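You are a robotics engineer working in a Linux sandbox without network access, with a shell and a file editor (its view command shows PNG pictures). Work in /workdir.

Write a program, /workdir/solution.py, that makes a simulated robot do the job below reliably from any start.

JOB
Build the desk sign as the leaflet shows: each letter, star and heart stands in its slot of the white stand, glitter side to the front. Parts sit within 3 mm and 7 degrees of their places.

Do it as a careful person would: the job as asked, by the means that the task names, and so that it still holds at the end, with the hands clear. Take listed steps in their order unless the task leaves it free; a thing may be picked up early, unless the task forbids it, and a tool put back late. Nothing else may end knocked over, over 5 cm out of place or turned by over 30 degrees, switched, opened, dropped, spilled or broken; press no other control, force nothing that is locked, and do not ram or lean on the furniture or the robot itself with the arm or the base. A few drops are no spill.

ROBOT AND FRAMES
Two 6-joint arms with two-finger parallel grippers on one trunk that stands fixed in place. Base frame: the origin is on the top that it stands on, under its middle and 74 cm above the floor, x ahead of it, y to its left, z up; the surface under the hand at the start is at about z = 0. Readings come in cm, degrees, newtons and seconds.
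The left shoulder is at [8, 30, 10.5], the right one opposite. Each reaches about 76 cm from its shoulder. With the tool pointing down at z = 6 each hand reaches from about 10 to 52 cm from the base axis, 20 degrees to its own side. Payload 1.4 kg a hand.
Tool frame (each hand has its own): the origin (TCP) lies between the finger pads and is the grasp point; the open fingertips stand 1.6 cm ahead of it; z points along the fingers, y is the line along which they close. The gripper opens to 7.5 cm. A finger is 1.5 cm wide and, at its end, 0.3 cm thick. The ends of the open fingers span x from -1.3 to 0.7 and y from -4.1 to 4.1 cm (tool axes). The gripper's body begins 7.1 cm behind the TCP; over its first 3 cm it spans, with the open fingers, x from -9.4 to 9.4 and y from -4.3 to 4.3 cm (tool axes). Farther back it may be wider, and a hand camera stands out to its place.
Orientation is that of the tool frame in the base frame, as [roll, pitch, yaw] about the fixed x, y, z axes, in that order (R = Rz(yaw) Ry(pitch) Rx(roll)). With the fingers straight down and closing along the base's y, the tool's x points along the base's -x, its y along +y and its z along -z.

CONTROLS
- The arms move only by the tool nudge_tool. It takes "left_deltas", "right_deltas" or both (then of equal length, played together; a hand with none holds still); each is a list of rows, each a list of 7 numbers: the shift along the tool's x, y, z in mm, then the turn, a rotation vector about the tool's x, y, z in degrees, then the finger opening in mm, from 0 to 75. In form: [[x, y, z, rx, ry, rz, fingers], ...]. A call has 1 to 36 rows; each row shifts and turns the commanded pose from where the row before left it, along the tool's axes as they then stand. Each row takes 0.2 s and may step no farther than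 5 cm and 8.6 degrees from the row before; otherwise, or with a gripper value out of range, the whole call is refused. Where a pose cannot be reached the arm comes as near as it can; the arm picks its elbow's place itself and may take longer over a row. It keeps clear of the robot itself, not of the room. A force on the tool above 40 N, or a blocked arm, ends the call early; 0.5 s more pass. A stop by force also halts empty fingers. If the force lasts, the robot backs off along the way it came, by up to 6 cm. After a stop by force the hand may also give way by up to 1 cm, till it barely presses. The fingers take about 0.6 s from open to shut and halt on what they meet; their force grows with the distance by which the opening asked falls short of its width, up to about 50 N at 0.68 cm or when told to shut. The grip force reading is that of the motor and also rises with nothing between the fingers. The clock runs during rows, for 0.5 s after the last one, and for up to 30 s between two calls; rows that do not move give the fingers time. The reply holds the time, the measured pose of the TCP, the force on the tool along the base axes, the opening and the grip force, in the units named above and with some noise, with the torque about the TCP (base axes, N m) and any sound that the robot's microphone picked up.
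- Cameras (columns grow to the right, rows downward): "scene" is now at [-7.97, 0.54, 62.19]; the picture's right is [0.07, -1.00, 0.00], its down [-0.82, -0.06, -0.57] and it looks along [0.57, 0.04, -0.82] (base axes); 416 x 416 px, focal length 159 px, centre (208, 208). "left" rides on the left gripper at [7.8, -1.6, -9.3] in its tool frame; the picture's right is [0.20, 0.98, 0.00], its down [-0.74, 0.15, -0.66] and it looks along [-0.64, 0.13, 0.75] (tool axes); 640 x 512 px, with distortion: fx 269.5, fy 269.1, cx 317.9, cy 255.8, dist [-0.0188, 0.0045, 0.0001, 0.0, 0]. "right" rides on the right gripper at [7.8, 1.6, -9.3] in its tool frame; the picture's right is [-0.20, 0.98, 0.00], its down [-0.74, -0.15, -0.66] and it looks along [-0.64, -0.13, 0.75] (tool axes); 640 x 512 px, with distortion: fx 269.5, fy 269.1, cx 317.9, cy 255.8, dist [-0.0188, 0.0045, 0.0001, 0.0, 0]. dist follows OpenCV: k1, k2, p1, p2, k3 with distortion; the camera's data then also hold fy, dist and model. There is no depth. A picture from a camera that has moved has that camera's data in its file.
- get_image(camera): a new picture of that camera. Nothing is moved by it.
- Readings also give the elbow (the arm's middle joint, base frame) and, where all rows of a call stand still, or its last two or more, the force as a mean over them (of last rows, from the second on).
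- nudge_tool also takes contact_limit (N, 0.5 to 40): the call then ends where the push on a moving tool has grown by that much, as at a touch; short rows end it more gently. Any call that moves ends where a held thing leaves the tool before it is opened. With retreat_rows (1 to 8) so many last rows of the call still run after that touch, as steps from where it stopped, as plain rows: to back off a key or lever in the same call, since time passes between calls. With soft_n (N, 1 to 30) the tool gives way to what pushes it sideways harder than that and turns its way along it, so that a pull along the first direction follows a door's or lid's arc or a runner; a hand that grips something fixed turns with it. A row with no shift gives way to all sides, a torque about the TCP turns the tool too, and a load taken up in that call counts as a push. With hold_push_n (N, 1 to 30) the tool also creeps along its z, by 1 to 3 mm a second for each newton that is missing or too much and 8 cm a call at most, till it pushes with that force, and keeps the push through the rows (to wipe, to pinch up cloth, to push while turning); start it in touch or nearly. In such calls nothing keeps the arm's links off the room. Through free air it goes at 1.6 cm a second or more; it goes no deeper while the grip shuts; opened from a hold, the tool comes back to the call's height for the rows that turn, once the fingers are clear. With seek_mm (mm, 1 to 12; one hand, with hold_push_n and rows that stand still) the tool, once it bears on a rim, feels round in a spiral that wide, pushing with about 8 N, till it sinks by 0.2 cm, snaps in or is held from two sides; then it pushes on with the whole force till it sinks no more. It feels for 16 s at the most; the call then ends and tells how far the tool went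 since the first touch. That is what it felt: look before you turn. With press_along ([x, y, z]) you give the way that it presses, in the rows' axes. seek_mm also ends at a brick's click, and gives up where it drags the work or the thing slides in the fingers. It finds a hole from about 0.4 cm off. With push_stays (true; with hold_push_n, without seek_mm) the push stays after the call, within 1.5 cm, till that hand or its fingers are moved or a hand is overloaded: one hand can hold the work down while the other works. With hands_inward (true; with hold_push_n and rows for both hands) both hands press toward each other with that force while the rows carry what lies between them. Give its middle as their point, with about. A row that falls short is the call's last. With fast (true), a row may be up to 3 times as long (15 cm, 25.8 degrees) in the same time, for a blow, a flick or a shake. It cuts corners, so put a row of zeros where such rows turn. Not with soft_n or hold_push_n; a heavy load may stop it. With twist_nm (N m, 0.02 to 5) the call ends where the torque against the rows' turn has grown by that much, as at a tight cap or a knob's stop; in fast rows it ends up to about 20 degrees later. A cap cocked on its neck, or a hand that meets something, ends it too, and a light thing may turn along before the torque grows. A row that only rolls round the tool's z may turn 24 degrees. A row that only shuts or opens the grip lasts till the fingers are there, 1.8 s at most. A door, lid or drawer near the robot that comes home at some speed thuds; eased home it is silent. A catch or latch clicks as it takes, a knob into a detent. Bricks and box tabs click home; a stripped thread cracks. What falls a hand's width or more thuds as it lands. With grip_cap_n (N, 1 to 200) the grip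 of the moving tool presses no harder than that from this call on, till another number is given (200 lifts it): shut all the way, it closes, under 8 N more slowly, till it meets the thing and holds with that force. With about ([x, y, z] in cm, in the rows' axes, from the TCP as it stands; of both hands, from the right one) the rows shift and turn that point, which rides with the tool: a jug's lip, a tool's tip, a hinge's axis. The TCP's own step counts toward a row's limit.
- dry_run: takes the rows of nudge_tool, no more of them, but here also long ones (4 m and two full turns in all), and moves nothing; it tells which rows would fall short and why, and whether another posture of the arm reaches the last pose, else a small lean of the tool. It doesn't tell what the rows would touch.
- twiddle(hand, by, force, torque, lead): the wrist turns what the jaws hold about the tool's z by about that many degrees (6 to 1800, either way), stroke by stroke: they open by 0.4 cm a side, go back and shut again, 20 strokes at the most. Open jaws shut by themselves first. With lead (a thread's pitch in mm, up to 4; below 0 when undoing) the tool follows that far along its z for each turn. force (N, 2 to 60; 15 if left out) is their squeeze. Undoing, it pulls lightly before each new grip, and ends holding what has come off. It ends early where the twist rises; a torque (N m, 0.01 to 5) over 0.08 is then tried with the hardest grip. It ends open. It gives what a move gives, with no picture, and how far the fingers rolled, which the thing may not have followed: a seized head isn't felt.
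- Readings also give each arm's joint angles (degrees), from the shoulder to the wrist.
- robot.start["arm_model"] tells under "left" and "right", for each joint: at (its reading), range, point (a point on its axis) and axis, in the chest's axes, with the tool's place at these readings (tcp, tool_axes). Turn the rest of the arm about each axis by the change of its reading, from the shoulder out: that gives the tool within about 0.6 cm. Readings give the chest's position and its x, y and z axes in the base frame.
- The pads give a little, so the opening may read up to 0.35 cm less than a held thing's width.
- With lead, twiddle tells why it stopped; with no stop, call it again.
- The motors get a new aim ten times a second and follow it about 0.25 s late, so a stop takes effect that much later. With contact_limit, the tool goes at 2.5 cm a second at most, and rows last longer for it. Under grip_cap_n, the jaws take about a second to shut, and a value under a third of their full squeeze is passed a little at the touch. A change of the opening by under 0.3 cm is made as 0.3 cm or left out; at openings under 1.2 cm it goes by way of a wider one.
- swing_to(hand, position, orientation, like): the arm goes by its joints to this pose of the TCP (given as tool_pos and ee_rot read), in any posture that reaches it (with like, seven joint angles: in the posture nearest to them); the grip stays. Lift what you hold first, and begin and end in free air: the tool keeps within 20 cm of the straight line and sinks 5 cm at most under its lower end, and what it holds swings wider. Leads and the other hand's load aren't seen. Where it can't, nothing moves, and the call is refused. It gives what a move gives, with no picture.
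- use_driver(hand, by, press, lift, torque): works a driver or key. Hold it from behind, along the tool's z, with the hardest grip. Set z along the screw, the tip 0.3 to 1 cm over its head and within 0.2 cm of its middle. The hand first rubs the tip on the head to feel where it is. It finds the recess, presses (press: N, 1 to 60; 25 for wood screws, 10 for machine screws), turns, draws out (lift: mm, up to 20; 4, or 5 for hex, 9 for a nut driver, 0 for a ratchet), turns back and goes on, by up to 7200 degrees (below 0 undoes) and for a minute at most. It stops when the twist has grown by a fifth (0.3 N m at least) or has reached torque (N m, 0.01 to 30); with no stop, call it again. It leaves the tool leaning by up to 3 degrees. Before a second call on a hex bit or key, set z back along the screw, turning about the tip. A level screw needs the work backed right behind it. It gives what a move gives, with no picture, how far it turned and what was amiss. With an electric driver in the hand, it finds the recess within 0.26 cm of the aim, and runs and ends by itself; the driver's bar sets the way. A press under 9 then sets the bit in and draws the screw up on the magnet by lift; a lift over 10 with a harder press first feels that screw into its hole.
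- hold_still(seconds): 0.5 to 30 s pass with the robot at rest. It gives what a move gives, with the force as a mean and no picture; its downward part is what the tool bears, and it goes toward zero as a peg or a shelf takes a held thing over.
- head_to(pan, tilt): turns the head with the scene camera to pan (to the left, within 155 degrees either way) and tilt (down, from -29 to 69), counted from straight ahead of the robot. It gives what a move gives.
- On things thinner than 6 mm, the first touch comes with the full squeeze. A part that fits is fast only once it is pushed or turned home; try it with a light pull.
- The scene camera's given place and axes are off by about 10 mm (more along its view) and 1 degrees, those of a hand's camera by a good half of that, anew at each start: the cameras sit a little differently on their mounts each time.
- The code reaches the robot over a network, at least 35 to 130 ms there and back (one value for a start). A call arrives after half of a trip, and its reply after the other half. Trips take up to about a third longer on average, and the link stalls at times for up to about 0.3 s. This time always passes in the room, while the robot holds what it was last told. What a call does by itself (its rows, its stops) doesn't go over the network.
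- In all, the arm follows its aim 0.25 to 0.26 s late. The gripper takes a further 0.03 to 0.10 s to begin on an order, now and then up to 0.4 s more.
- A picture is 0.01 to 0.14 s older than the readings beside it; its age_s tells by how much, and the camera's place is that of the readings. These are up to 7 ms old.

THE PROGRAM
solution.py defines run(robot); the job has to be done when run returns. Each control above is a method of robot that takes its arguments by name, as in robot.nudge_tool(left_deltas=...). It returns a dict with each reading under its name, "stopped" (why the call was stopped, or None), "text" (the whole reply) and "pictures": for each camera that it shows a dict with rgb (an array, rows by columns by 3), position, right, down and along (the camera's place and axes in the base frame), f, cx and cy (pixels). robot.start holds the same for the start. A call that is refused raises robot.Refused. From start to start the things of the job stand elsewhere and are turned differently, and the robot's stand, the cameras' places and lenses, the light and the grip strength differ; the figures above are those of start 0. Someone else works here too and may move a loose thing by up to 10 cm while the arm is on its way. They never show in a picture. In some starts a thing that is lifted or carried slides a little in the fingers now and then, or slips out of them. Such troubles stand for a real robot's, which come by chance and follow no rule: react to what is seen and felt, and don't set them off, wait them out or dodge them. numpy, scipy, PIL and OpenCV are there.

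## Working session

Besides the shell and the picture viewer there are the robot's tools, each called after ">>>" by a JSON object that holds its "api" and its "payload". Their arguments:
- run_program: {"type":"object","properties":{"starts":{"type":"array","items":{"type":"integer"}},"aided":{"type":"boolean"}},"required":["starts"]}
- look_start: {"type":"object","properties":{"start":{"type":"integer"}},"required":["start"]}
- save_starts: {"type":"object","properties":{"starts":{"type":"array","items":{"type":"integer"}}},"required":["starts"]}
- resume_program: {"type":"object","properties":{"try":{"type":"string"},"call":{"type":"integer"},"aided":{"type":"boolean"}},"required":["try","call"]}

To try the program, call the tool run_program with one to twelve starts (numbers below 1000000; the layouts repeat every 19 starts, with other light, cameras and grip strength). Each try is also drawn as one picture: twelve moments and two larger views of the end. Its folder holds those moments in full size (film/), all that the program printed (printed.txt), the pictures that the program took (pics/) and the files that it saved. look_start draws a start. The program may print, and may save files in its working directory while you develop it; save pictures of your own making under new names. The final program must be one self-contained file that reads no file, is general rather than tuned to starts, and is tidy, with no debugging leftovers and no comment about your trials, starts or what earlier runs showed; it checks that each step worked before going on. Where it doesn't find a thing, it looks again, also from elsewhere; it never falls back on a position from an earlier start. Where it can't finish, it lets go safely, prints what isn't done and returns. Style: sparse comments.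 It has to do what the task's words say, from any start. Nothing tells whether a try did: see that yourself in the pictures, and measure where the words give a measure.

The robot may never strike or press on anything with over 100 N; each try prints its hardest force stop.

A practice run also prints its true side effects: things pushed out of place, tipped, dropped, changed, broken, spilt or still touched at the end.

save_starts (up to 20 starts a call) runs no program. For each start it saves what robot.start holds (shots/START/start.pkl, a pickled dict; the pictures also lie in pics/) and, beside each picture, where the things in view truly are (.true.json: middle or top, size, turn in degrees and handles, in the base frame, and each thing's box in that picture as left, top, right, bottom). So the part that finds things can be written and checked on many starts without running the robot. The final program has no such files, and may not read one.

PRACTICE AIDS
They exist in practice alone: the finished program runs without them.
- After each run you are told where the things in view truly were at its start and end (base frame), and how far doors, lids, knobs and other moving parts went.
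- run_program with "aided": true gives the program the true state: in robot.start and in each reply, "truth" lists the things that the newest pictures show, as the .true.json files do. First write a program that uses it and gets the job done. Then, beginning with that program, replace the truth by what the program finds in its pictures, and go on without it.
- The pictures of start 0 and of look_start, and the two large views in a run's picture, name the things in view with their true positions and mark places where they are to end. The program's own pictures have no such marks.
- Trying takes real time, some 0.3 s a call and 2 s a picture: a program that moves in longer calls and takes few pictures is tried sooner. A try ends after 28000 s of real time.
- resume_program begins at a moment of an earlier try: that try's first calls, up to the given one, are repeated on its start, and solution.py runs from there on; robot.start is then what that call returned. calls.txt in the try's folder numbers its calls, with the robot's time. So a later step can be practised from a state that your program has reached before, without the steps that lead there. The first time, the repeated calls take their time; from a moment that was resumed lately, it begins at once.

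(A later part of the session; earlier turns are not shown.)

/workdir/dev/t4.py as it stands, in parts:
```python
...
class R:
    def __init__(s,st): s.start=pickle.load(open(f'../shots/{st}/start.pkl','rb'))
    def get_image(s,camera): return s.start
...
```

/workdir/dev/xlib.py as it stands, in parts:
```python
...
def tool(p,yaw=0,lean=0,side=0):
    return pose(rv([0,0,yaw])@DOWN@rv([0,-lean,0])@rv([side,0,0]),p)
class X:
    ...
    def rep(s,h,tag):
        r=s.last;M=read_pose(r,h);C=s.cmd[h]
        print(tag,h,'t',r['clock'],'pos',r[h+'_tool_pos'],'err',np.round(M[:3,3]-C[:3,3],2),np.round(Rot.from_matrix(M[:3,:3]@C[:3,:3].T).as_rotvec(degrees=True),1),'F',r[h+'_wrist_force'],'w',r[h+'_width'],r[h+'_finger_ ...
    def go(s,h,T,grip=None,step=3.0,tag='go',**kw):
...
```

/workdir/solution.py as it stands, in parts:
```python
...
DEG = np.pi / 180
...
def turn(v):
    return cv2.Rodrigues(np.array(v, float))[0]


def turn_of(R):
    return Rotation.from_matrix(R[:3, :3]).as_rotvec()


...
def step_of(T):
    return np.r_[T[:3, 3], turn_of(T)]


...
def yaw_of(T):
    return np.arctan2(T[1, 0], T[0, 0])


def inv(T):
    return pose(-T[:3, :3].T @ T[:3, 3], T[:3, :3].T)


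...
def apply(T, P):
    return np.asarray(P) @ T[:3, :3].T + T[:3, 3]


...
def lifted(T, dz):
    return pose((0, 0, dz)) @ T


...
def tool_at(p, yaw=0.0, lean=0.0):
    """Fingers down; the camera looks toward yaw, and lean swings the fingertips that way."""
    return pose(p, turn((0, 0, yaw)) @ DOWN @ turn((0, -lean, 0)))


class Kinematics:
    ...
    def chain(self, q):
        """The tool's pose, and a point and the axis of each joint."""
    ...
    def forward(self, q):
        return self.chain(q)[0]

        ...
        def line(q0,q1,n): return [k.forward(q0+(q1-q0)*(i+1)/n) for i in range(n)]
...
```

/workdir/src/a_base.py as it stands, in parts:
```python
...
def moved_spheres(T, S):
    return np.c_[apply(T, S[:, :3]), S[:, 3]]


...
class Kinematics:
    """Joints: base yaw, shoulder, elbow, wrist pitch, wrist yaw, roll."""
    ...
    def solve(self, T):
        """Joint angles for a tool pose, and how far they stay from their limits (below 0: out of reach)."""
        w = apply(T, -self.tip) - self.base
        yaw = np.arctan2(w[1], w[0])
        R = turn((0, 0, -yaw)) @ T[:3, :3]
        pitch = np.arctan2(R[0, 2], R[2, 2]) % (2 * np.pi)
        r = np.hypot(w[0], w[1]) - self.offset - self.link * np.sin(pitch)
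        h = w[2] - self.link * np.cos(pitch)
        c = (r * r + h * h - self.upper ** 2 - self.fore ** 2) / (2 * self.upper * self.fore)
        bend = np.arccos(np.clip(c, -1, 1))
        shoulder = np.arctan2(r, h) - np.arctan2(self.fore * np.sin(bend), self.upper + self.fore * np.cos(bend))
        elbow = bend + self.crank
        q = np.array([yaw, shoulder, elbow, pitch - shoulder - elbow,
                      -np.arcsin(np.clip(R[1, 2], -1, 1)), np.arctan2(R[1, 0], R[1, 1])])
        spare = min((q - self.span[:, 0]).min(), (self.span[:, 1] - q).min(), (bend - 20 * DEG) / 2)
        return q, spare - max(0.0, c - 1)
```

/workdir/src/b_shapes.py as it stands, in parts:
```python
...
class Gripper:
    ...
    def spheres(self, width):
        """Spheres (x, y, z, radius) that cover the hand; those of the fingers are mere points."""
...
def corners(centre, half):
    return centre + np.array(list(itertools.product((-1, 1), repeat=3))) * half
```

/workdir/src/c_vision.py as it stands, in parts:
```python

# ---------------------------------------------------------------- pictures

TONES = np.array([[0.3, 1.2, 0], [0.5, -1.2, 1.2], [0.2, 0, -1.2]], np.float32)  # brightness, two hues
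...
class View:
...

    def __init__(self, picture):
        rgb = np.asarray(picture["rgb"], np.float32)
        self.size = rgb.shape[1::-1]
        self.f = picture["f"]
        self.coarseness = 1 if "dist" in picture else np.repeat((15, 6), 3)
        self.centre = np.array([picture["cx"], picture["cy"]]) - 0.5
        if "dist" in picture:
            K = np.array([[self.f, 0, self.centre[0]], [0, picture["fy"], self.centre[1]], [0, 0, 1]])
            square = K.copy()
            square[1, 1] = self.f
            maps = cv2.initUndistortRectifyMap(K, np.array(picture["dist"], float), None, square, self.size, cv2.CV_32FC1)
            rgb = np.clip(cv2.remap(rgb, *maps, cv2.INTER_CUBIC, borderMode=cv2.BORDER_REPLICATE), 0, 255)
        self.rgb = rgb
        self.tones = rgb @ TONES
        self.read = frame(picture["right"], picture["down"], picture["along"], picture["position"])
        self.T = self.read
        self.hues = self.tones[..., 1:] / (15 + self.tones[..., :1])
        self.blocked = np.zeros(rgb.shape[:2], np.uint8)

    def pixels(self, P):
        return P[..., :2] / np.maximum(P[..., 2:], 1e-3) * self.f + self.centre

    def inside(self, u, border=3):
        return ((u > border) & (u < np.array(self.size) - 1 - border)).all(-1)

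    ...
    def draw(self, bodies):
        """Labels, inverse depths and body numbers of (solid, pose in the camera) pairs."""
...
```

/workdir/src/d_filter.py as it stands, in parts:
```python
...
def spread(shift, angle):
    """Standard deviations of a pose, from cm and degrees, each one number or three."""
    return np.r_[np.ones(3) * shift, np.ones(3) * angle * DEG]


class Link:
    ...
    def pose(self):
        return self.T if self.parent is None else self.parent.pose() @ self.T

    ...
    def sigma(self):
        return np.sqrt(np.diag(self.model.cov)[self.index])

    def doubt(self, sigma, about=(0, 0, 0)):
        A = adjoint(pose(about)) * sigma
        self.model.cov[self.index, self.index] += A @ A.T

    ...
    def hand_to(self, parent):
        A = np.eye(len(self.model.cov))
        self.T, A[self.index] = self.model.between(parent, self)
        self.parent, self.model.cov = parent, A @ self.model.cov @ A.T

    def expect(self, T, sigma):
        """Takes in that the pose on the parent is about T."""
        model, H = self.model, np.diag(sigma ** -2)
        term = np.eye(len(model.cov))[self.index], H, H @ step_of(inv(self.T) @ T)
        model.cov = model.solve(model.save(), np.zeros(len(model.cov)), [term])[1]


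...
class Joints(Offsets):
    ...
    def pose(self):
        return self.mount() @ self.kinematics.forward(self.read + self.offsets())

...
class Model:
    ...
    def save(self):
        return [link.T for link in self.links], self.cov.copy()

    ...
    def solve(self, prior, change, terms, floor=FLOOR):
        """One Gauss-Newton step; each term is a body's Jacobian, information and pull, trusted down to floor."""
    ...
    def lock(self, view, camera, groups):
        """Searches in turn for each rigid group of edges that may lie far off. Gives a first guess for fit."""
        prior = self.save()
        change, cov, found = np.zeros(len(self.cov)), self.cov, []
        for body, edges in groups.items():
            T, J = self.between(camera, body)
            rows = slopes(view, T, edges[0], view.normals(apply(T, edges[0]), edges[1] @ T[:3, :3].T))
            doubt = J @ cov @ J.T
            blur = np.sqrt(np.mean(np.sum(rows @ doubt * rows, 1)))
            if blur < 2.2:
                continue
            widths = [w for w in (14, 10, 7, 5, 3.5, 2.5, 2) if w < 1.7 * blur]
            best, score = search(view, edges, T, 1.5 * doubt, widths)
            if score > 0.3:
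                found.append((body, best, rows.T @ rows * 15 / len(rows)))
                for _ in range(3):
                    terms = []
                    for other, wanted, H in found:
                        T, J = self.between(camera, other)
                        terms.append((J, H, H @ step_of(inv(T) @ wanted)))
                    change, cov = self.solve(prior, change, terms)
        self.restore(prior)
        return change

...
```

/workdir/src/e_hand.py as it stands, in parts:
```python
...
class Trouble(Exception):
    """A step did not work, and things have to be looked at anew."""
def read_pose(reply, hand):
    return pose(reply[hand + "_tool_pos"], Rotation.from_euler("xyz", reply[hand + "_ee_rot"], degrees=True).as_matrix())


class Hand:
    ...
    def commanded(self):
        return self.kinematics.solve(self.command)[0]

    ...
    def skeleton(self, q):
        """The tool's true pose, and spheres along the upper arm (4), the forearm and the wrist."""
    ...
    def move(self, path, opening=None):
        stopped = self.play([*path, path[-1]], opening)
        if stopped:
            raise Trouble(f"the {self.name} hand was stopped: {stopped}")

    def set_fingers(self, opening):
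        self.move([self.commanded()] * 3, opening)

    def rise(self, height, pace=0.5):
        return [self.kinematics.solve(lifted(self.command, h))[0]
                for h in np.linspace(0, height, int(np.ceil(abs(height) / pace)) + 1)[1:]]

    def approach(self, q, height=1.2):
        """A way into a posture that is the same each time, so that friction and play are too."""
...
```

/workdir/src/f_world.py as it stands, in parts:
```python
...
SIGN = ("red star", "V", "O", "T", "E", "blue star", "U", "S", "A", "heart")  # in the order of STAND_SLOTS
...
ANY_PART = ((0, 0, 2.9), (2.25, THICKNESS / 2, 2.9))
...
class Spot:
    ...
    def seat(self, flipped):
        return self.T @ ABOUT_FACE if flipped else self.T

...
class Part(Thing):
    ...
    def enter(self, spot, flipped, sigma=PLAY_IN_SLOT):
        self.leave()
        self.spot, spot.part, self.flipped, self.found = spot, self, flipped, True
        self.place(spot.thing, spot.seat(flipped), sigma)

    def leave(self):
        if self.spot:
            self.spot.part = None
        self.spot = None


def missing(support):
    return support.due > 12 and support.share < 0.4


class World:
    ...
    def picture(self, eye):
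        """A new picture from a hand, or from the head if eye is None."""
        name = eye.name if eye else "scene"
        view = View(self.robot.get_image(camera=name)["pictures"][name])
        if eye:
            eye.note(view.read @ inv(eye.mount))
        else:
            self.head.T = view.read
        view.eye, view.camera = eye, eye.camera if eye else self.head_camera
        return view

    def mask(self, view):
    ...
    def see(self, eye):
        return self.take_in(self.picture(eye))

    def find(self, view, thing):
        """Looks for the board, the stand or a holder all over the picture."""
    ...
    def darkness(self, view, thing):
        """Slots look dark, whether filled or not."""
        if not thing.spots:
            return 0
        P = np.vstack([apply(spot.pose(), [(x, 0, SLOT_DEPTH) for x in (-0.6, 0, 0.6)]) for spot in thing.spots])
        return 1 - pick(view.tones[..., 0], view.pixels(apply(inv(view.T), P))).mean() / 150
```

```bash
cd /workdir; python - <<'E'
s=open('src/f_world.py').read()
s=s.replace('''        return 1 - pick(view.tones[..., 0], view.pixels(apply(inv(view.T), P))).mean() / 150
''','''        P = apply(inv(view.T), P)
        u = view.pixels(P)
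        seen = pick(view.draw([(thing.solid, inv(view.T) @ thing.pose())])[1], u) * (P[:, 2] - 0.8) < 1
        return 1 - pick(view.tones[..., 0], u[seen]).mean() / 150 if seen.any() else 0

    def misfits(self, view, spot):
        """How badly each part, facing either way, would explain the picture at a slot."""
        back, costs = inv(view.T), np.zeros((len(SIGN), 2))
        u = view.pixels(apply(back @ spot.pose(), corners((0, 0, 3.6), (2.4, 0.8, 2.4))))
        if not view.inside(u).all():
            return None
        zone = cv2.fillConvexPoly(np.zeros_like(view.blocked), cv2.convexHull(np.int32(u)), 1)
        if view.blocked[zone > 0].mean() > 0.1:
            return None
        rows, columns = np.nonzero(zone & (view.blocked == 0))
        light = np.percentile(view.tones[rows, columns, 0], 90)
        dark = np.clip(1.5 - 2 * view.tones[..., 0] / light, 0, 1)
        usual = COLOURS @ TONES
        usual = usual[:, 1:] / (15 + usual[:, :1])
        odd = np.minimum(np.linalg.norm(view.hues[:, :, None] - usual[SIDE:].astype(np.float32), axis=3) / 0.5, 1)
        table = np.dstack([dark] * SIDE + [1 - dark[..., None] * (1 - 0.8 * odd)])
        table[..., SIDE] *= 0.6
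        for (k, name), flipped in itertools.product(enumerate(SIGN), (0, 1)):
            labels = view.draw([(self.parts[name].solid, back @ spot.pose(flipped))])[0][rows, columns]
            costs[k, flipped] = min(table[rows + i, columns + j, labels].mean() for i in (-1, 0, 1) for j in (-1, 0, 1))
        return costs
''')
open('src/f_world.py','w').write(s)
s=open('src/c_vision.py').read()
open('src/c_vision.py','w').write(s)
s=open('src/d_filter.py').read()
s=s.replace("for w in (14, 10, 7, 5, 3.5, 2.5, 2) if w < 1.7 * blur]","for w in (20, 14, 10, 7, 5, 3.5, 2.5, 2) if w < 1.3 * blur]")
open('src/d_filter.py','w').write(s)
E
cat > src/g_plan.py <<'E'


# ---------------------------------------------------------------- planning

REST = np.array([0, -45, 75, 75, 0, 0]) * DEG
LEAN_COSTS = {20: 0, 25: 0.03, 15: 0.05, 30: 0.1, 10: 0.15, 35: 0.2, 5: 0.3, 40: 0.35, 0: 0.45, -10: 0.7, -20: 0.9, -30: 1.2}
GRIP_HEIGHT = 3.7


def grasp(side, lean):
    """The tool's pose on a part; its camera looks along the part's x for side 0, the other way for 1."""
    T = tool_at((0, 0, 0), side * np.pi, lean * DEG)
    return pose((0, 0, GRIP_HEIGHT) - T[:3, :3] @ (-0.4, 0, 0.25)) @ T


class Space:
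    """What a hand has to keep clear of just now."""

    def __init__(self, world, hand, width=None, ignored=(), alone=False):
        self.hand = hand
        boxes = [(pose((0, 0, BOARD_TOP - 5)), (200, 200, 5)), (pose((0, 0, 30)), (3.5, 3.5, 40))]
        boxes += [(thing.pose() @ pose(centre), half) for thing in world.things
                  if thing.found and thing is not hand.part and thing not in ignored for centre, half in thing.boxes]
        boxes += [(spot.pose() @ pose(ANY_PART[0]), ANY_PART[1]) for spot in world.spots if spot.unseen]
        self.back, self.halves = np.array([inv(T) for T, _ in boxes]), np.array([half for _, half in boxes])
        self.own = hand.gripper.spheres(round(max(hand.width, hand.opening) if width is None else width, 1))
        if hand.part and hand.part not in ignored:
            centre, half = hand.part.boxes[0]
            grid = np.array(list(itertools.product(np.linspace(-1, 1, 5), (-1, 1), np.linspace(-1, 1, 6))))
            self.own = np.vstack([self.own, np.c_[apply(hand.part.T, centre + grid * half), np.zeros(len(grid))]])
        other, = (h for h in world.hands if h is not hand)
        T, arm = other.skeleton(REST if alone else other.joints.read)
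        S = other.gripper.spheres(round(other.width, 1))
        self.others = np.vstack([arm, moved_spheres(T, np.vstack([S[:25], S[25::7] + (0, 0, 0, 0.8)]))])
        self.others[:, 3] += 1
        self.feet = np.array([(*h.kinematics.base, 6.5) for h in world.hands])

    def box_gaps(self, P):
        d = np.abs(P @ self.back[:, :3, :3].transpose(0, 2, 1) + self.back[:, None, :3, 3]) - self.halves[:, None]
        return (np.linalg.norm(np.maximum(d, 0), axis=2) + np.minimum(d.max(2), 0)).min(0)

    def gap(self, q):
        T, arm = self.hand.skeleton(q)
        own = moved_spheres(T, self.own)
        S = np.vstack([own, arm])
        return min((self.box_gaps(S[:, :3]) - S[:, 3]).min(), sphere_gap(S, self.others),
                   sphere_gap(own, np.vstack([self.feet, arm[:3]])))

    def sees(self, camera, target):
        P = np.linspace(camera, target, 25)
        P = P[np.linalg.norm(P - target, axis=1) > 3.5]
        return self.box_gaps(P).min() > 0.3 and sphere_gap(np.c_[P, np.zeros(len(P))], self.others) > -1

    def raised(self, q, height):
        """The posture with the fingertips that much higher, tilted only as far as need be."""
        k = self.hand.kinematics
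        T, _, axes = k.chain(q)
        for tilt in range(0, 70, 4):
            higher, spare = k.solve(pose(T[:3, 3] + (0, 0, height), turn(-tilt * DEG * axes[1]) @ T[:3, :3]))
            if spare > 3 * DEG:
                return higher
        return q

    def follow(self, postures):
        """Rows along straight legs in joint space, slow near things; None if they come too near."""
        ends = [(self.hand.forward(q)[:3, 3], self.gap(q)) for q in (postures[0], postures[-1])]
        path, gap = [], ends[0][1]
        for a, b in zip(postures, postures[1:]):
            fine, i = [a, *self.hand.line(a, b, 0.25)], 0
            while i < len(fine) - 1:
                i = min(i + int(np.clip(gap * 3, 2, 14)), len(fine) - 1)
                gap, at = self.gap(fine[i]), self.hand.forward(fine[i])[:3, 3]
                if gap < min(2, *(max(g - 0.25, 0.8 * g) - 0.1 + 0.12 * max(0, np.linalg.norm(at - p) - 4) for p, g in ends)):
                    return None
                path.append(fine[i])
        return path

    def path(self, goal):
        start, rng = self.hand.commanded(), np.random.default_rng(0)
        heights = (0, 3, 6, 9, 13)
        ups = [{h: self.raised(q, h) if h else q for h in heights} for q in (start, goal)]
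        pairs = sorted(itertools.product(heights, heights), key=sum)
        span = self.hand.kinematics.span
        for attempt in range(400):
            h0, h1 = pairs[attempt % len(pairs)]
            out, down = [ups[0][h] for h in heights if h <= h0], [ups[1][h] for h in heights[::-1] if h <= h1]
            between = []
            if attempt >= len(pairs):
                share = rng.uniform(0, 1, 6) * (1, 0, 0, 0, 1, 1) + rng.uniform(0, 1) * np.array([0, 1, 1, 1, 0, 0])
                via = out[-1] + share * (down[0] - out[-1])
                via += (rng.normal(size=6) * (12, 10, 10, 12, 12, 12) - (0, 12, 0, 0, 0, 0)) * DEG
                between = [np.clip(via, span[:, 0] + 5 * DEG, span[:, 1] - 5 * DEG)]
            path = self.follow(out + between + down)
            if path:
                return path
        return None


def sphere_gap(A, B):
    squares = np.sum(A[:, :3] ** 2, 1)[:, None] + np.sum(B[:, :3] ** 2, 1) - 2 * A[:, :3] @ B[:, :3].T
    return (np.sqrt(np.maximum(squares, 0)) - A[:, 3:] - B[:, 3]).min()


def viewpoints(world, hands, target, azimuth=None, elevation=45, distance=24):
    """Hands and paths that bring a camera to look at a point, the best first. Only the line of azimuth counts."""
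    options = []
    for hand, a, e, d in itertools.product(hands, np.arange(0, 360, 15), (25, 35, 45, 55, 65), (16, 20, 24, 29, 35, 43)):
        ray = turn((0, 0, a * DEG)) @ (np.cos(e * DEG), 0, -np.sin(e * DEG))
        T = tool_at(target - d * ray, a * DEG, (68 - e) * DEG) @ pose(-hand.camera.T[:3, 3])
        q, spare = hand.solve(T)
        if spare > 5 * DEG:
            aside = 0 if azimuth is None else 3 * np.sin(a * DEG - azimuth) ** 2
            cost = aside + abs(e - elevation) / 25 + 3 * abs(np.log(d / distance)) + 0.1 * np.abs(q - hand.commanded()).sum()
            options.append((cost, hand, q, target - d * ray))
    for _, hand, q, camera in sorted(options, key=lambda option: option[0]):
        yield hand, q, camera


class Router:
    """Finds the grips, and the slots to regrip in, by which a part can get to its place."""

    def __init__(self, world, part):
        self.world, self.part = world, part
        self.spaces = {hand: Space(world, hand, 2.2, [part], alone=True) for hand in world.hands}
        self.goal = world.stand.spots[SIGN.index(part.name)]
        self.free = [spot for spot in world.spots if spot.thing.found and not spot.unseen and spot.part in (None, part)]
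        self.grips = list(itertools.product(world.hands, (0, 1), LEAN_COSTS))
        self.costs = {}

    def cost_at(self, hand, T):
        q, spare = hand.solve(T)
        spare = min(spare, hand.solve(lifted(T, 3))[1]) / DEG if spare > 0 else 0
        gap = self.spaces[hand].gap(q) if spare > 3 else 0
        return 0.15 * max(0, 9 - spare) + 2 * max(0, 0.8 - gap) if gap > 0.25 else np.inf

    def cost(self, spot, flipped, grip):
        hand, side, lean = grip
        key = spot, hand, side ^ flipped, lean
        if key not in self.costs:
            self.costs[key] = self.cost_at(hand, spot.pose() @ grasp(side ^ flipped, lean))
        return self.costs[key]

    def onward(self, state, depth):
        """The cost of the best way on from a (spot, flipped) with that many moves at most, and its first grip."""
        if state == (self.goal, 0):
            return 0, None
        if (state, depth) not in self.costs:
            best = np.inf, None
            stops = [(self.goal, 0)] if depth == 1 else list(itertools.product(self.free, (0, 1)))
            for grip in self.grips if depth else ():
                first = 1 + LEAN_COSTS[grip[2]] + self.cost(*state, grip)
                for stop in stops if first < best[0] else ():
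                    if stop != state and first + self.cost(*stop, grip) < best[0]:
                        total = first + self.cost(*stop, grip) + self.detour(stop) + self.onward(stop, depth - 1)[0]
                        best = min(best, (total, grip), key=lambda option: option[0])
            self.costs[state, depth] = best
        return self.costs[state, depth]

    def detour(self, stop):
        return 0.4 if stop[0].thing is self.world.stand and stop != (self.goal, 0) else 0

    def first_grip(self):
        for depth in (1, 2, 3):
            cost, grip = self.onward((self.part.spot, self.part.flipped), depth)
            if cost < depth + 1.2 or (grip and depth == 3):
                return grip
        return None

    def next_stop(self, hand):
        """Where a hand should put the part that it holds."""
        options = []
        for stop in itertools.product(self.free, (0, 1)):
            cost = self.cost_at(hand, stop[0].pose(stop[1]) @ inv(self.part.T))
            if cost < np.inf:
                options.append((cost + self.detour(stop), stop))
        for depth in (0, 1, 2):
            ranked = [(cost + self.onward(stop, depth)[0], stop) for cost, stop in options]
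            cost, stop = min(ranked, key=lambda option: option[0], default=(np.inf, None))
            if cost < np.inf and (cost < depth + 1.6 or depth == 2):
                return stop
        return None
E
cat > src/h_job.py <<'E'


# ---------------------------------------------------------------- the job

class Job:
    def __init__(self, robot):
        self.robot, self.world = robot, World(robot)
        self.hands = self.world.hands

    def rest(self, hand):
        if np.abs(hand.commanded() - REST).max() > 5 * DEG:
            self.travel(hand, REST)

    def travel(self, hand, q, opening=None):
        width = None if opening is None else max(opening, hand.width)
        path = Space(self.world, hand, width).path(q)
        if not path:
            raise Trouble(f"no free path for the {hand.name} hand")
        hand.move(path, opening)

    def make_room(self, hand):
        for other in self.hands:
            if other is not hand:
                self.rest(other)

    def look_at(self, target, hands=None, accept=lambda camera: True, **wishes):
        """Takes a picture of a point with a hand's camera."""
        spaces = {hand: Space(self.world, hand, alone=hands is None) for hand in self.hands}
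        for hand, q, camera in viewpoints(self.world, hands or [h for h in self.hands if not h.part], target, **wishes):
            if accept(camera) and spaces[hand].gap(q) > 3 and spaces[hand].sees(camera, target):
                if hands is None:
                    self.make_room(hand)
                self.travel(hand, q)
                return self.world.see(hand)
        return None

    def survey(self):
        world = self.world
        for hand in self.hands:
            start = hand.commanded()
            high = Space(world, hand).raised(start, 8)
            hand.move(hand.line(start, high, 2.5) + hand.line(high, REST, 3.5))
        view = world.picture(None)
        for thing in (world.board, world.stand, *world.holders):
            for spot in thing.spots:
                spot.unseen = thing is not world.stand
            if not world.find(view, thing):
                raise Trouble(f"the {thing.name} was not found")
        self.identify()

    def identify(self):
        world = self.world
        spots = [spot for spot in world.spots if spot.unseen]
        costs = {spot: [] for spot in spots}
        for holder in world.holders:
            for distance, aside in ((35, 0), (24, 0)):
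                view = self.look_at(apply(holder.pose(), (0, 0, 2.5)), azimuth=yaw_of(holder.pose()) + np.pi / 2 + aside,
                                    distance=distance)
            unseen = [spot for spot in spots if spot.unseen]
            for spot in unseen:
                spot.unseen = False
            world.mask(view)
            for spot in unseen:
                spot.unseen = True
            for spot in holder.spots:
                costs[spot].append(world.misfits(view, spot))
        table = np.array([np.mean(costs[spot], 0) for spot in spots])
        for i, k in zip(*linear_sum_assignment(table.min(2))):
            spots[i].unseen = False
            world.parts[SIGN[k]].enter(spots[i], int(table[i, k].argmin()))
        self.table = table

    def settle(self, hand, target, point, tolerance, tries, check):
        """Brings the tool to target() until a point of it lies within tolerance of its place, as seen."""
        lags, best = [], None
        for attempt in range(tries):
            q, spare = hand.solve(target())
            if spare < 1 * DEG:
                raise Trouble("out of reach")
            aim = q - (np.mean(lags, 0) if lags else hand.approach(q)[1])
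            hand.move(hand.approach(aim)[0])
            lags.append(hand.joints.read - aim)
            limit = np.multiply(tolerance, 1 + attempt / 6)
            for _ in range(2):
                miss = inv(target()) @ hand.tool.pose()
                shift = target()[:3, :3] @ (apply(miss, point()) - point())
                across = target()[:3, 1]
                self.miss = np.array([shift @ np.cross(across, (0, 0, 1)), shift @ across, shift[2]])
                good = (np.abs(self.miss) < limit).all() and np.linalg.norm(turn_of(miss)) < 1.2 * DEG
                if not good or _:
                    break
                check()
            if good:
                return True
        return False

    def pick(self, part, hand, side, lean):
        world, grip = self.world, grasp(side, lean)
        holder = part.spot.thing
        self.make_room(hand)

        def check():
            view = world.see(hand)
            if missing(view.supports[part]) or missing(view.supports[holder]):
                raise Trouble(f"the {part.name} isn't where it was")

        def above(height):
            return lifted(part.pose() @ grip, height)
        space = Space(world, hand, ignored=[part], alone=True)
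        opening = next((w for w in (3.4, 2.8) if Space(world, hand, w, [part]).gap(hand.solve(above(0))[0]) > 0.6), 2.2)
        self.travel(hand, space.raised(hand.solve(above(3))[0], 3), opening)
        check()
        self.settle(hand, lambda: above(4.2), lambda: np.zeros(3), (0.2, 0.1, 0.5), 4, check)
        hand.move(hand.rise(above(0)[2, 3] - hand.tool.pose()[2, 3], 0.6))
        check()
        hand.set_fingers(0)
        if not 0.7 < hand.width < 1.5:
            hand.set_fingers(opening)
            hand.move(hand.rise(4))
            raise Trouble(f"the {part.name} wasn't gripped")
        holder.doubt(spread((0.05, 0.05, 0), (0, 0, 0.3)))
        part.doubt(spread((0.04, 0.05, 0.01), (1.5, 0.5, 1.5)))
        part.hand_to(hand.tool)
        self.align(part)
        world.see(hand)
        part.leave()
        hand.part = part
        hand.move(hand.rise(2.6, 0.3))
        holder.doubt(spread((0.08, 0.08, 0), (0, 0, 0.5)))
        self.check_grip(hand)

    def align(self, part):
        """A gripped part lies flat between the fingers."""
        normal = np.array([0, np.sign(part.T[1, 1]), 0])
        R = turn(np.cross(part.T[:3, 1], normal)) @ part.T[:3, :3]
        part.expect(pose(part.T[:3, 3] * (1, 0, 1), R), spread((10, 0.03, 10), (0.3, 100, 0.3)))

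    def check_grip(self, hand):
        if hand.width < 0.6:
            raise Trouble(f"the {hand.part.name} was dropped")
        hand.part.doubt(spread((0.02, 0.003, 0.02), (0.03, 0.4, 0.03)), (0, 0, GRIP_HEIGHT))
        view = self.world.see(hand)
        if missing(view.supports[hand.part]):
            raise Trouble(f"the {hand.part.name} has slipped")
        return view

    def place(self, hand, spot, flipped):
        world, part = self.world, hand.part

        def above(height):
            return lifted(spot.pose(flipped) @ inv(part.T), height)

        def check():
            spot.thing.doubt(spread((0.02, 0.02, 0.003), (0.01, 0.01, 0.06)))
            if missing(self.check_grip(hand).supports[spot.thing]):
                raise Trouble(f"the {spot.thing.name} isn't where it was")

        def height():
            return (inv(spot.pose()) @ part.pose())[2, 3]
        self.travel(hand, hand.solve(above(SLOT_DEPTH + 2))[0])
        check()
        for attempt in range(6):
            self.settle(hand, lambda: above(SLOT_DEPTH + 0.5), lambda: part.T[:3, 3], (0.04, 0.04, 0.25), 8, check)
            hand.move(hand.rise(SLOT_DEPTH - 0.6 - height(), 0.12))
            if height() < SLOT_DEPTH - 0.3:
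                hand.move(hand.rise(-height() - 0.1, 0.15))
                if height() < 0.45:
                    break
            hand.move(hand.rise(SLOT_DEPTH + 1.4 - height(), 0.3))
            spot.thing.doubt(spread((0.1, 0.1, 0), (0, 0, 0.4)))
            part.doubt(spread((0.05, 0.01, 0.05), (0.1, 1.5, 0.1)), (0, 0, GRIP_HEIGHT))
            check()
        else:
            raise Trouble(f"the {part.name} didn't go into its slot")
        hand.set_fingers(2.2)
        hand.part = None
        part.enter(spot, flipped, spread((0.05, 0.05, 0.1), (1, 1, 1.5)))
        spot.thing.doubt(spread((0.08, 0.08, 0), (0, 0, 0.3)))
        space, start = Space(world, hand), hand.commanded()
        hand.move(hand.rise(2.5, 0.4) + hand.line(space.raised(start, 2.5), space.raised(start, 5), 0.6))
        if missing(world.see(hand).supports[part]):
            raise Trouble(f"the {part.name} isn't in its slot")

    def bring(self, part):
        while True:
            router = Router(self.world, part)
            if (part.spot, part.flipped) == (router.goal, 0):
                return
            grip = router.first_grip()
            self.pick(part, *grip)
            self.place(grip[0], *Router(self.world, part).next_stop(grip[0]))

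    def build(self):
        self.survey()
        for names in STEPS:
            for name in names:
                self.bring(self.world.parts[name])
        for hand in self.hands:
            self.rest(hand)


def run(robot):
    Job(robot).build()
E
cat > dev/hook.py <<'E'


# ================= development hooks
import pickle, time, traceback
np.set_printoptions(linewidth=200, suppress=True, precision=2)
_N = [0, 0]
_T0 = time.time()
def _log(*a): print('[%d]' % _N[1], *a)
def _wrap(cls, name, before=None, after=None):
    f = getattr(cls, name)
    def g(self, *a, **k):
        if before: before(self, *a, **k)
        r = f(self, *a, **k)
        if after: after(self, r, *a, **k)
        return r
    setattr(cls, name, g)
def _sd(v): return np.r_[v[:3] * 10, v[3:] / DEG]
def _state(w):
    return dict(model=w.model.save(), parents=[None if l.parent is None else w.model.links.index(l.parent) for l in w.model.links],
                found=[t.found for t in w.things], unseen=[s.unseen for s in w.spots],
                parts={n: (None if p.spot is None else w.spots.index(p.spot), p.flipped) for n, p in w.parts.items()},
                hands=[(h.joints.read.copy(), h.width, h.opening, h.part and h.part.name, h.command.copy()) for h in w.hands])
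def _before_take(w, view): w._pre = _state(w)
def _after_take(w, r, view):
    if not hasattr(view, 'number'): return
    pickle.dump(dict(pre=w._pre, post=_state(w), pic=view.raw, eye=view.eye and view.eye.name), open('v%03d.pkl' % view.number, 'wb'))
    txt = ' '.join('%s%s:%d/%.2f' % ('!' if missing(s) else '', t.name[:3], s.due, s.share) for t, s in view.supports.items() if s.due > 8 and (missing(s) or not isinstance(t, Part) or t.parent in [h.tool for h in w.hands]))
    for h in w.hands:
        for p in w.parts.values():
            if p.parent is h.tool and p.found:
                txt += ' | grip d %s sd %s' % (_sd(step_of(inv(w._pre['model'][0][w.model.links.index(p)]) @ p.T))[[0, 1, 2, 4]], _sd(p.sigma())[[0, 2, 4]])
    _log('  v%03d' % view.number, view.eye.name if view.eye else 'scene', txt)
def _after_pic(w, view, eye):
    view.number = _N[0]; _N[0] += 1; view.raw = w.robot.last_picture
_wrap(World, 'take_in', _before_take, _after_take)
_wrap(World, 'picture', None, _after_pic)
def _spot(w, s): return w.spots.index(s)
_wrap(Job, 'pick', lambda j, p, h, side, lean: _log('PICK', p.name, h.name, side, lean, 'from', _spot(j.world, p.spot), 't=%d' % (time.time() - _T0)))
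_wrap(Job, 'place', lambda j, h, s, f: (setattr(j.world, '_spot', (s, f)), _log('PLACE', h.part.name, _spot(j.world, s), f)), lambda j, r, h, s, f: (setattr(j.world, '_spot', None), _log('  seated', _sd(step_of(inv(s.seat(f)) @ s.part.T)))))
_wrap(Job, 'settle', None, lambda j, r, *a: _log('  settle', r, j.miss * 10))
_wrap(Job, 'identify', None, lambda j, r: _log('identified', [(p.name, _spot(j.world, p.spot), p.flipped) for p in j.world.parts.values()]))
def _after_play(h, stopped, path, *a, **k):
    w = _W[0]; r = h.reply; txt = ''
    if h.part and getattr(w, '_spot', None):
        e = _sd(step_of(inv(w._spot[0].pose(w._spot[1])) @ h.part.pose()))
        if e[2] < 22: _log('    foot', e, 'cmd-read', (h.command[:3, 3] - read_pose(r, h.name)[:3, 3]) * 10, 'F', r[h.name + '_wrist_force'])
    off = np.abs(h.joints.read - h.commanded()).max() / DEG
    if stopped or off > 1.5 or 'short' in r['text'] or 'ound' in r['text']: _log('    !!', stopped, (h.joints.read - h.commanded()) / DEG, r['text'][-250:].replace('\n', ' '))
_wrap(Hand, 'play', None, _after_play)
_W = []
_wrap(World, '__init__', lambda w, robot: _W.append(w))
class _Robot:
    def __init__(s, r): s._r = r; s.start = r.start; s.Refused = r.Refused
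    def __getattr__(s, n):
        def f(**k):
            r = getattr(s._r, n)(**k); _N[1] += 1
            if n == 'get_image': s.last_picture = dict(r['pictures'][k['camera']])
            return r
        return f
_run = run
def run(robot):
    pickle.dump({k: v for k, v in robot.start.items()}, open('start.pkl', 'wb'))
    try: _run(_Robot(robot))
    except Exception: print(traceback.format_exc())
    _log('real time', round(time.time() - _T0))
E
cat > mk.sh <<'E'
#!/bin/bash
cd /workdir; if [ "$1" = final ]; then cat src/[a-y]_*.py > solution.py; else cat src/[a-y]_*.py dev/hook.py $1 > solution.py; fi; python -m py_compile solution.py; rm -rf __pycache__
E
chmod +x mk.sh; cat > dev/only.py <<'E'
STEPS = (("V", "T"),)
E
./mk.sh dev/only.py
```

```text
(no output)
```

>>> {"api": "run_program", "payload": {"starts": [8], "aided": true}}

```text
start 8: the program ran to its end; ended at 8 s after 3 calls; force stops 0; side effects: none; picture: runs/009_start8/film.png
truly, at the start (base frame, cm): sign stand middle [27.0, -0.8, 3.9], turned -90.0 degrees; standing star middle [24.0, -26.7, 4.1], turned -90.0 degrees; standing v letter middle [33.0, -30.3, 4.0], turned -90.0 degrees; standing o letter middle [24.0, -33.9, 4.2], turned -90.0 degrees; standing t letter middle [24.0, 25.1, 4.0], turned 90.0 degrees; standing e letter middle [33.0, 35.5, 4.0], turned -90.0 degrees; standing star middle [33.0, 28.7, 4.1], turned -90.0 degrees; standing u letter middle [33.0, 21.9, 4.1], turned 90.0 degrees; standing s letter middle [33.0, -23.5, 4.1], turned 90.0 degrees; standing a letter middle [24.0, 32.3, 4.1], turned -90.0 degrees; standing heart middle [33.0, -37.1, 3.9], turned -90.0 degrees; letter holder middle [28.5, 28.7, 1.7], turned -90.0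 degrees; letter holder middle [28.5, -30.3, 1.7], turned -90.0 degrees; work board middle [34.0, -0.8, 0.4], turned -90.0 degrees; sign leaflet middle [62.9, -2.1, 13.3], turned -90.0 degrees
truly, at the end (base frame, cm): sign stand middle [27.0, -0.8, 3.9], turned -90.0 degrees; standing star middle [24.0, -26.7, 4.1], turned -90.0 degrees; standing v letter middle [33.0, -30.3, 4.0], turned -90.0 degrees; standing o letter middle [24.0, -33.9, 4.2], turned -90.0 degrees; standing t letter middle [24.0, 25.1, 4.0], turned 90.0 degrees; standing e letter middle [33.0, 35.5, 4.0], turned -90.0 degrees; standing star middle [33.0, 28.7, 4.1], turned -90.0 degrees; standing u letter middle [33.0, 21.9, 4.1], turned 90.0 degrees; standing s letter middle [33.0, -23.5, 4.1], turned 90.0 degrees; standing a letter middle [24.0, 32.3, 4.1], turned -90.0 degrees; standing heart middle [33.0, -37.1, 3.9], turned -90.0 degrees; letter holder middle [28.5, -30.3, 1.7], turned -90.0 degrees; letter holder middle [28.5, 28.7, 1.7], turned -90.0 degrees
[1]     !! None [-359.56   -0.95    0.2    -0.53   -0.94 -358.98]  72.5, 82.9, 89.5, 0.5] right_elbow: [19.39, -29.91, 34.31] left joints allow a turn about the tool's z of: [100.0, -100.0] chest position: [0.0, -0.0, 10.5] chest axes: [[1.0, 0.0, 0.0], [0.0, 1.0, 0.0], [0.0, 0.0, 1.0]] head pan, tilt: [-1.6, 62.8]
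[2]     !! None [-201.9   -18.5    -4.63 -121.08  -20.23 -187.91] e that pose from this posture; short by 2.2 cm and 4.0 degrees) right joints allow a turn about the tool's z of: [0.0, 0.0] chest position: [0.0, -0.0, 10.5] chest axes: [[1.0, 0.0, 0.0], [0.0, 1.0, 0.0], [0.0, 0.0, 1.0]] head pan, tilt: [-1.6, 62.8]
[3]   v000 scene boa:64/0.97
[3]   v000 scene sta:211/1.00 boa:64/0.97
[3]   v000 scene sta:137/0.87 boa:63/0.97
[3]   v000 scene sta:211/1.00 hol:27/0.94 boa:60/0.96
[3]   v000 scene sta:211/1.00 hol:40/0.74 boa:60/0.95
[3]   v000 scene sta:212/1.00 hol:37/0.80 hol:29/0.81 boa:55/0.98
[3]   v000 scene sta:211/1.00 hol:37/0.79 hol:31/0.66 boa:55/0.97
Traceback (most recent call last):
  File "solution.py", line 1532, in run
    try: _run(_Robot(robot))
         ~~~~^^^^^^^^^^^^^^^
  File "solution.py", line 1469, in run
    Job(robot).build()
    ~~~~~~~~~~~~~~~~^^
  File "solution.py", line 1460, in build
    self.survey()
    ~~~~~~~~~~~^^
  File "solution.py", line 1315, in survey
    self.identify()
    ~~~~~~~~~~~~~^^
  File "solution.py", line 1482, in g
    r = f(self, *a, **k)
  File "solution.py", line 1323, in identify
    view = self.look_at(apply(holder.pose(), (0, 0, 2.5)), azimuth=yaw_of(holder.pose()) + np.pi / 2 + aside,
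  File "solution.py", line 1298, in look_at
    self.make_room(hand)
    ~~~~~~~~~~~~~~^^^^^^
  File "solution.py", line 1290, in make_room
    self.rest(other)
    ~~~~~~~~~^^^^^^^
  File "solution.py", line 1278, in rest
    self.travel(hand, REST)
    ~~~~~~~~~~~^^^^^^^^^^^^
  File "solution.py", line 1284, in travel
    raise Trouble(f"no free path for the {hand.name} hand")
<run_path>.Trouble: no free path for the right hand

[3] real time 11
```

```bash
cd /workdir; python - <<'E'
s=open('src/a_base.py').read()
s=s.replace("(bend - 20 * DEG) / 2)","(bend - 20 * DEG) / 2,\n                    (np.hypot(w[0], w[1]) - 6) / 20)")
open('src/a_base.py','w').write(s)
s=open('src/g_plan.py').read()
s=s.replace("REST = np.array([0, -45, 75, 75, 0, 0]) * DEG","REST = np.array([0, -40, 112, 45, 0, 0]) * DEG")
s=s.replace('''                    return None
                path.append(fine[i])''','''                    return None
                if not self.hand.kinematics.reaches(fine[i]):
                    return None
                path.append(fine[i])''')
open('src/g_plan.py','w').write(s)
s=open('src/a_base.py').read()
s+='''
    def reaches(self, q):
        """Whether the robot, given the tool's pose, would take this posture."""
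        same, spare = self.solve(self.forward(q))
        return spare > 0 and np.allclose(same, q, atol=0.01)
'''
open('src/a_base.py','w').write(s)
E
cd dev; python - <<'E'
from lib import *
s=pickle.load(open('../shots/0/start.pkl','rb'));k=Kinematics(s,'left');print(k.crank/DEG,k.span/DEG,k.chain(REST)[1],k.forward(REST)[:3,3],k.solve(k.forward(REST))[1]/DEG)
E
cd ..; ./mk.sh dev/only.py
```

```text
13.761368329587242 [[-148.  148.]
 [ -88.  118.]
 [   2.  175.]
 [ -88.   88.]
 [ -88.   88.]
 [-118.  118.]] [[ 6.01 30.   10.52]
 [ 8.01 30.   10.52]
 [-8.96 30.   30.74]
 [12.49 30.   44.02]
 [19.08 30.   40.66]
 [19.08 30.   40.66]] [31.9  30.01 29.2 ] 20.253057303214295
```

>>> {"api": "run_program", "payload": {"starts": [8], "aided": true}}

```text
start 8: the program ran to its end; ended at 1 s after 1 calls; force stops 0; side effects: none; picture: runs/010_start8/film.png
truly, at the start (base frame, cm): sign stand middle [27.0, -0.8, 3.9], turned -90.0 degrees; standing star middle [24.0, -26.7, 4.1], turned -90.0 degrees; standing v letter middle [33.0, -30.3, 4.0], turned -90.0 degrees; standing o letter middle [24.0, -33.9, 4.2], turned -90.0 degrees; standing t letter middle [24.0, 25.1, 4.0], turned 90.0 degrees; standing e letter middle [33.0, 35.5, 4.0], turned -90.0 degrees; standing star middle [33.0, 28.7, 4.1], turned -90.0 degrees; standing u letter middle [33.0, 21.9, 4.1], turned 90.0 degrees; standing s letter middle [33.0, -23.5, 4.1], turned 90.0 degrees; standing a letter middle [24.0, 32.3, 4.1], turned -90.0 degrees; standing heart middle [33.0, -37.1, 3.9], turned -90.0 degrees; letter holder middle [28.5, 28.7, 1.7], turned -90.0 degrees; letter holder middle [28.5, -30.3, 1.7], turned -90.0 degrees; work board middle [34.0, -0.8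, 0.4], turned -90.0 degrees; sign leaflet middle [62.9, -2.1, 13.3], turned -90.0 degrees
truly, at the end (base frame, cm): sign stand middle [27.0, -0.8, 3.9], turned -90.0 degrees; standing star middle [24.0, -26.7, 4.1], turned -90.0 degrees; standing v letter middle [33.0, -30.3, 4.0], turned -90.0 degrees; standing o letter middle [24.0, -33.9, 4.2], turned -90.0 degrees; standing t letter middle [24.0, 25.1, 4.0], turned 90.0 degrees; standing e letter middle [33.0, 35.5, 4.0], turned -90.0 degrees; standing star middle [33.0, 28.7, 4.1], turned -90.0 degrees; standing u letter middle [33.0, 21.9, 4.1], turned 90.0 degrees; standing s letter middle [33.0, -23.5, 4.1], turned 90.0 degrees; standing a letter middle [24.0, 32.3, 4.1], turned -90.0 degrees; standing heart middle [33.0, -37.1, 3.9], turned -90.0 degrees; letter holder middle [28.5, 28.7, 1.7], turned -90.0 degrees; letter holder middle [28.5, -30.3, 1.7], turned -90.0 degrees; work board middle [34.0, -0.8, 0.4], turned -90.0 degrees; sign leaflet middle [62.9, -2.1, 13.3], turned -90.0 degrees
Traceback (most recent call last):
  File "solution.py", line 1540, in run
    try: _run(_Robot(robot))
         ~~~~^^^^^^^^^^^^^^^
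  File "solution.py", line 1477, in run
    Job(robot).build()
    ~~~~~~~~~~~~~~~~^^
  File "solution.py", line 1468, in build
    self.survey()
    ~~~~~~~~~~~^^
  File "solution.py", line 1316, in survey
    hand.move(hand.line(start, high, 2.5) + hand.line(high, REST, 3.5))
    ~~~~~~~~~^^^^^^^^^^^^^^^^^^^^^^^^^^^^^^^^^^^^^^^^^^^^^^^^^^^^^^^^^^
  File "solution.py", line 862, in move
    stopped = self.play([*path, path[-1]], opening)
  File "solution.py", line 1490, in g
    r = f(self, *a, **k)
  File "solution.py", line 845, in play
    self.reply = self.robot.nudge_tool(**{self.name + "_deltas": rows}, **options)
                 ~~~~~~~~~~~~~~~~~~~~~^^^^^^^^^^^^^^^^^^^^^^^^^^^^^^^^^^^^^^^^^^^^
  File "solution.py", line 1533, in f
    r = getattr(s._r, n)(**k); _N[1] += 1
Refused: row 5 steps farther than a row can; nothing moved

[0] real time 2
```

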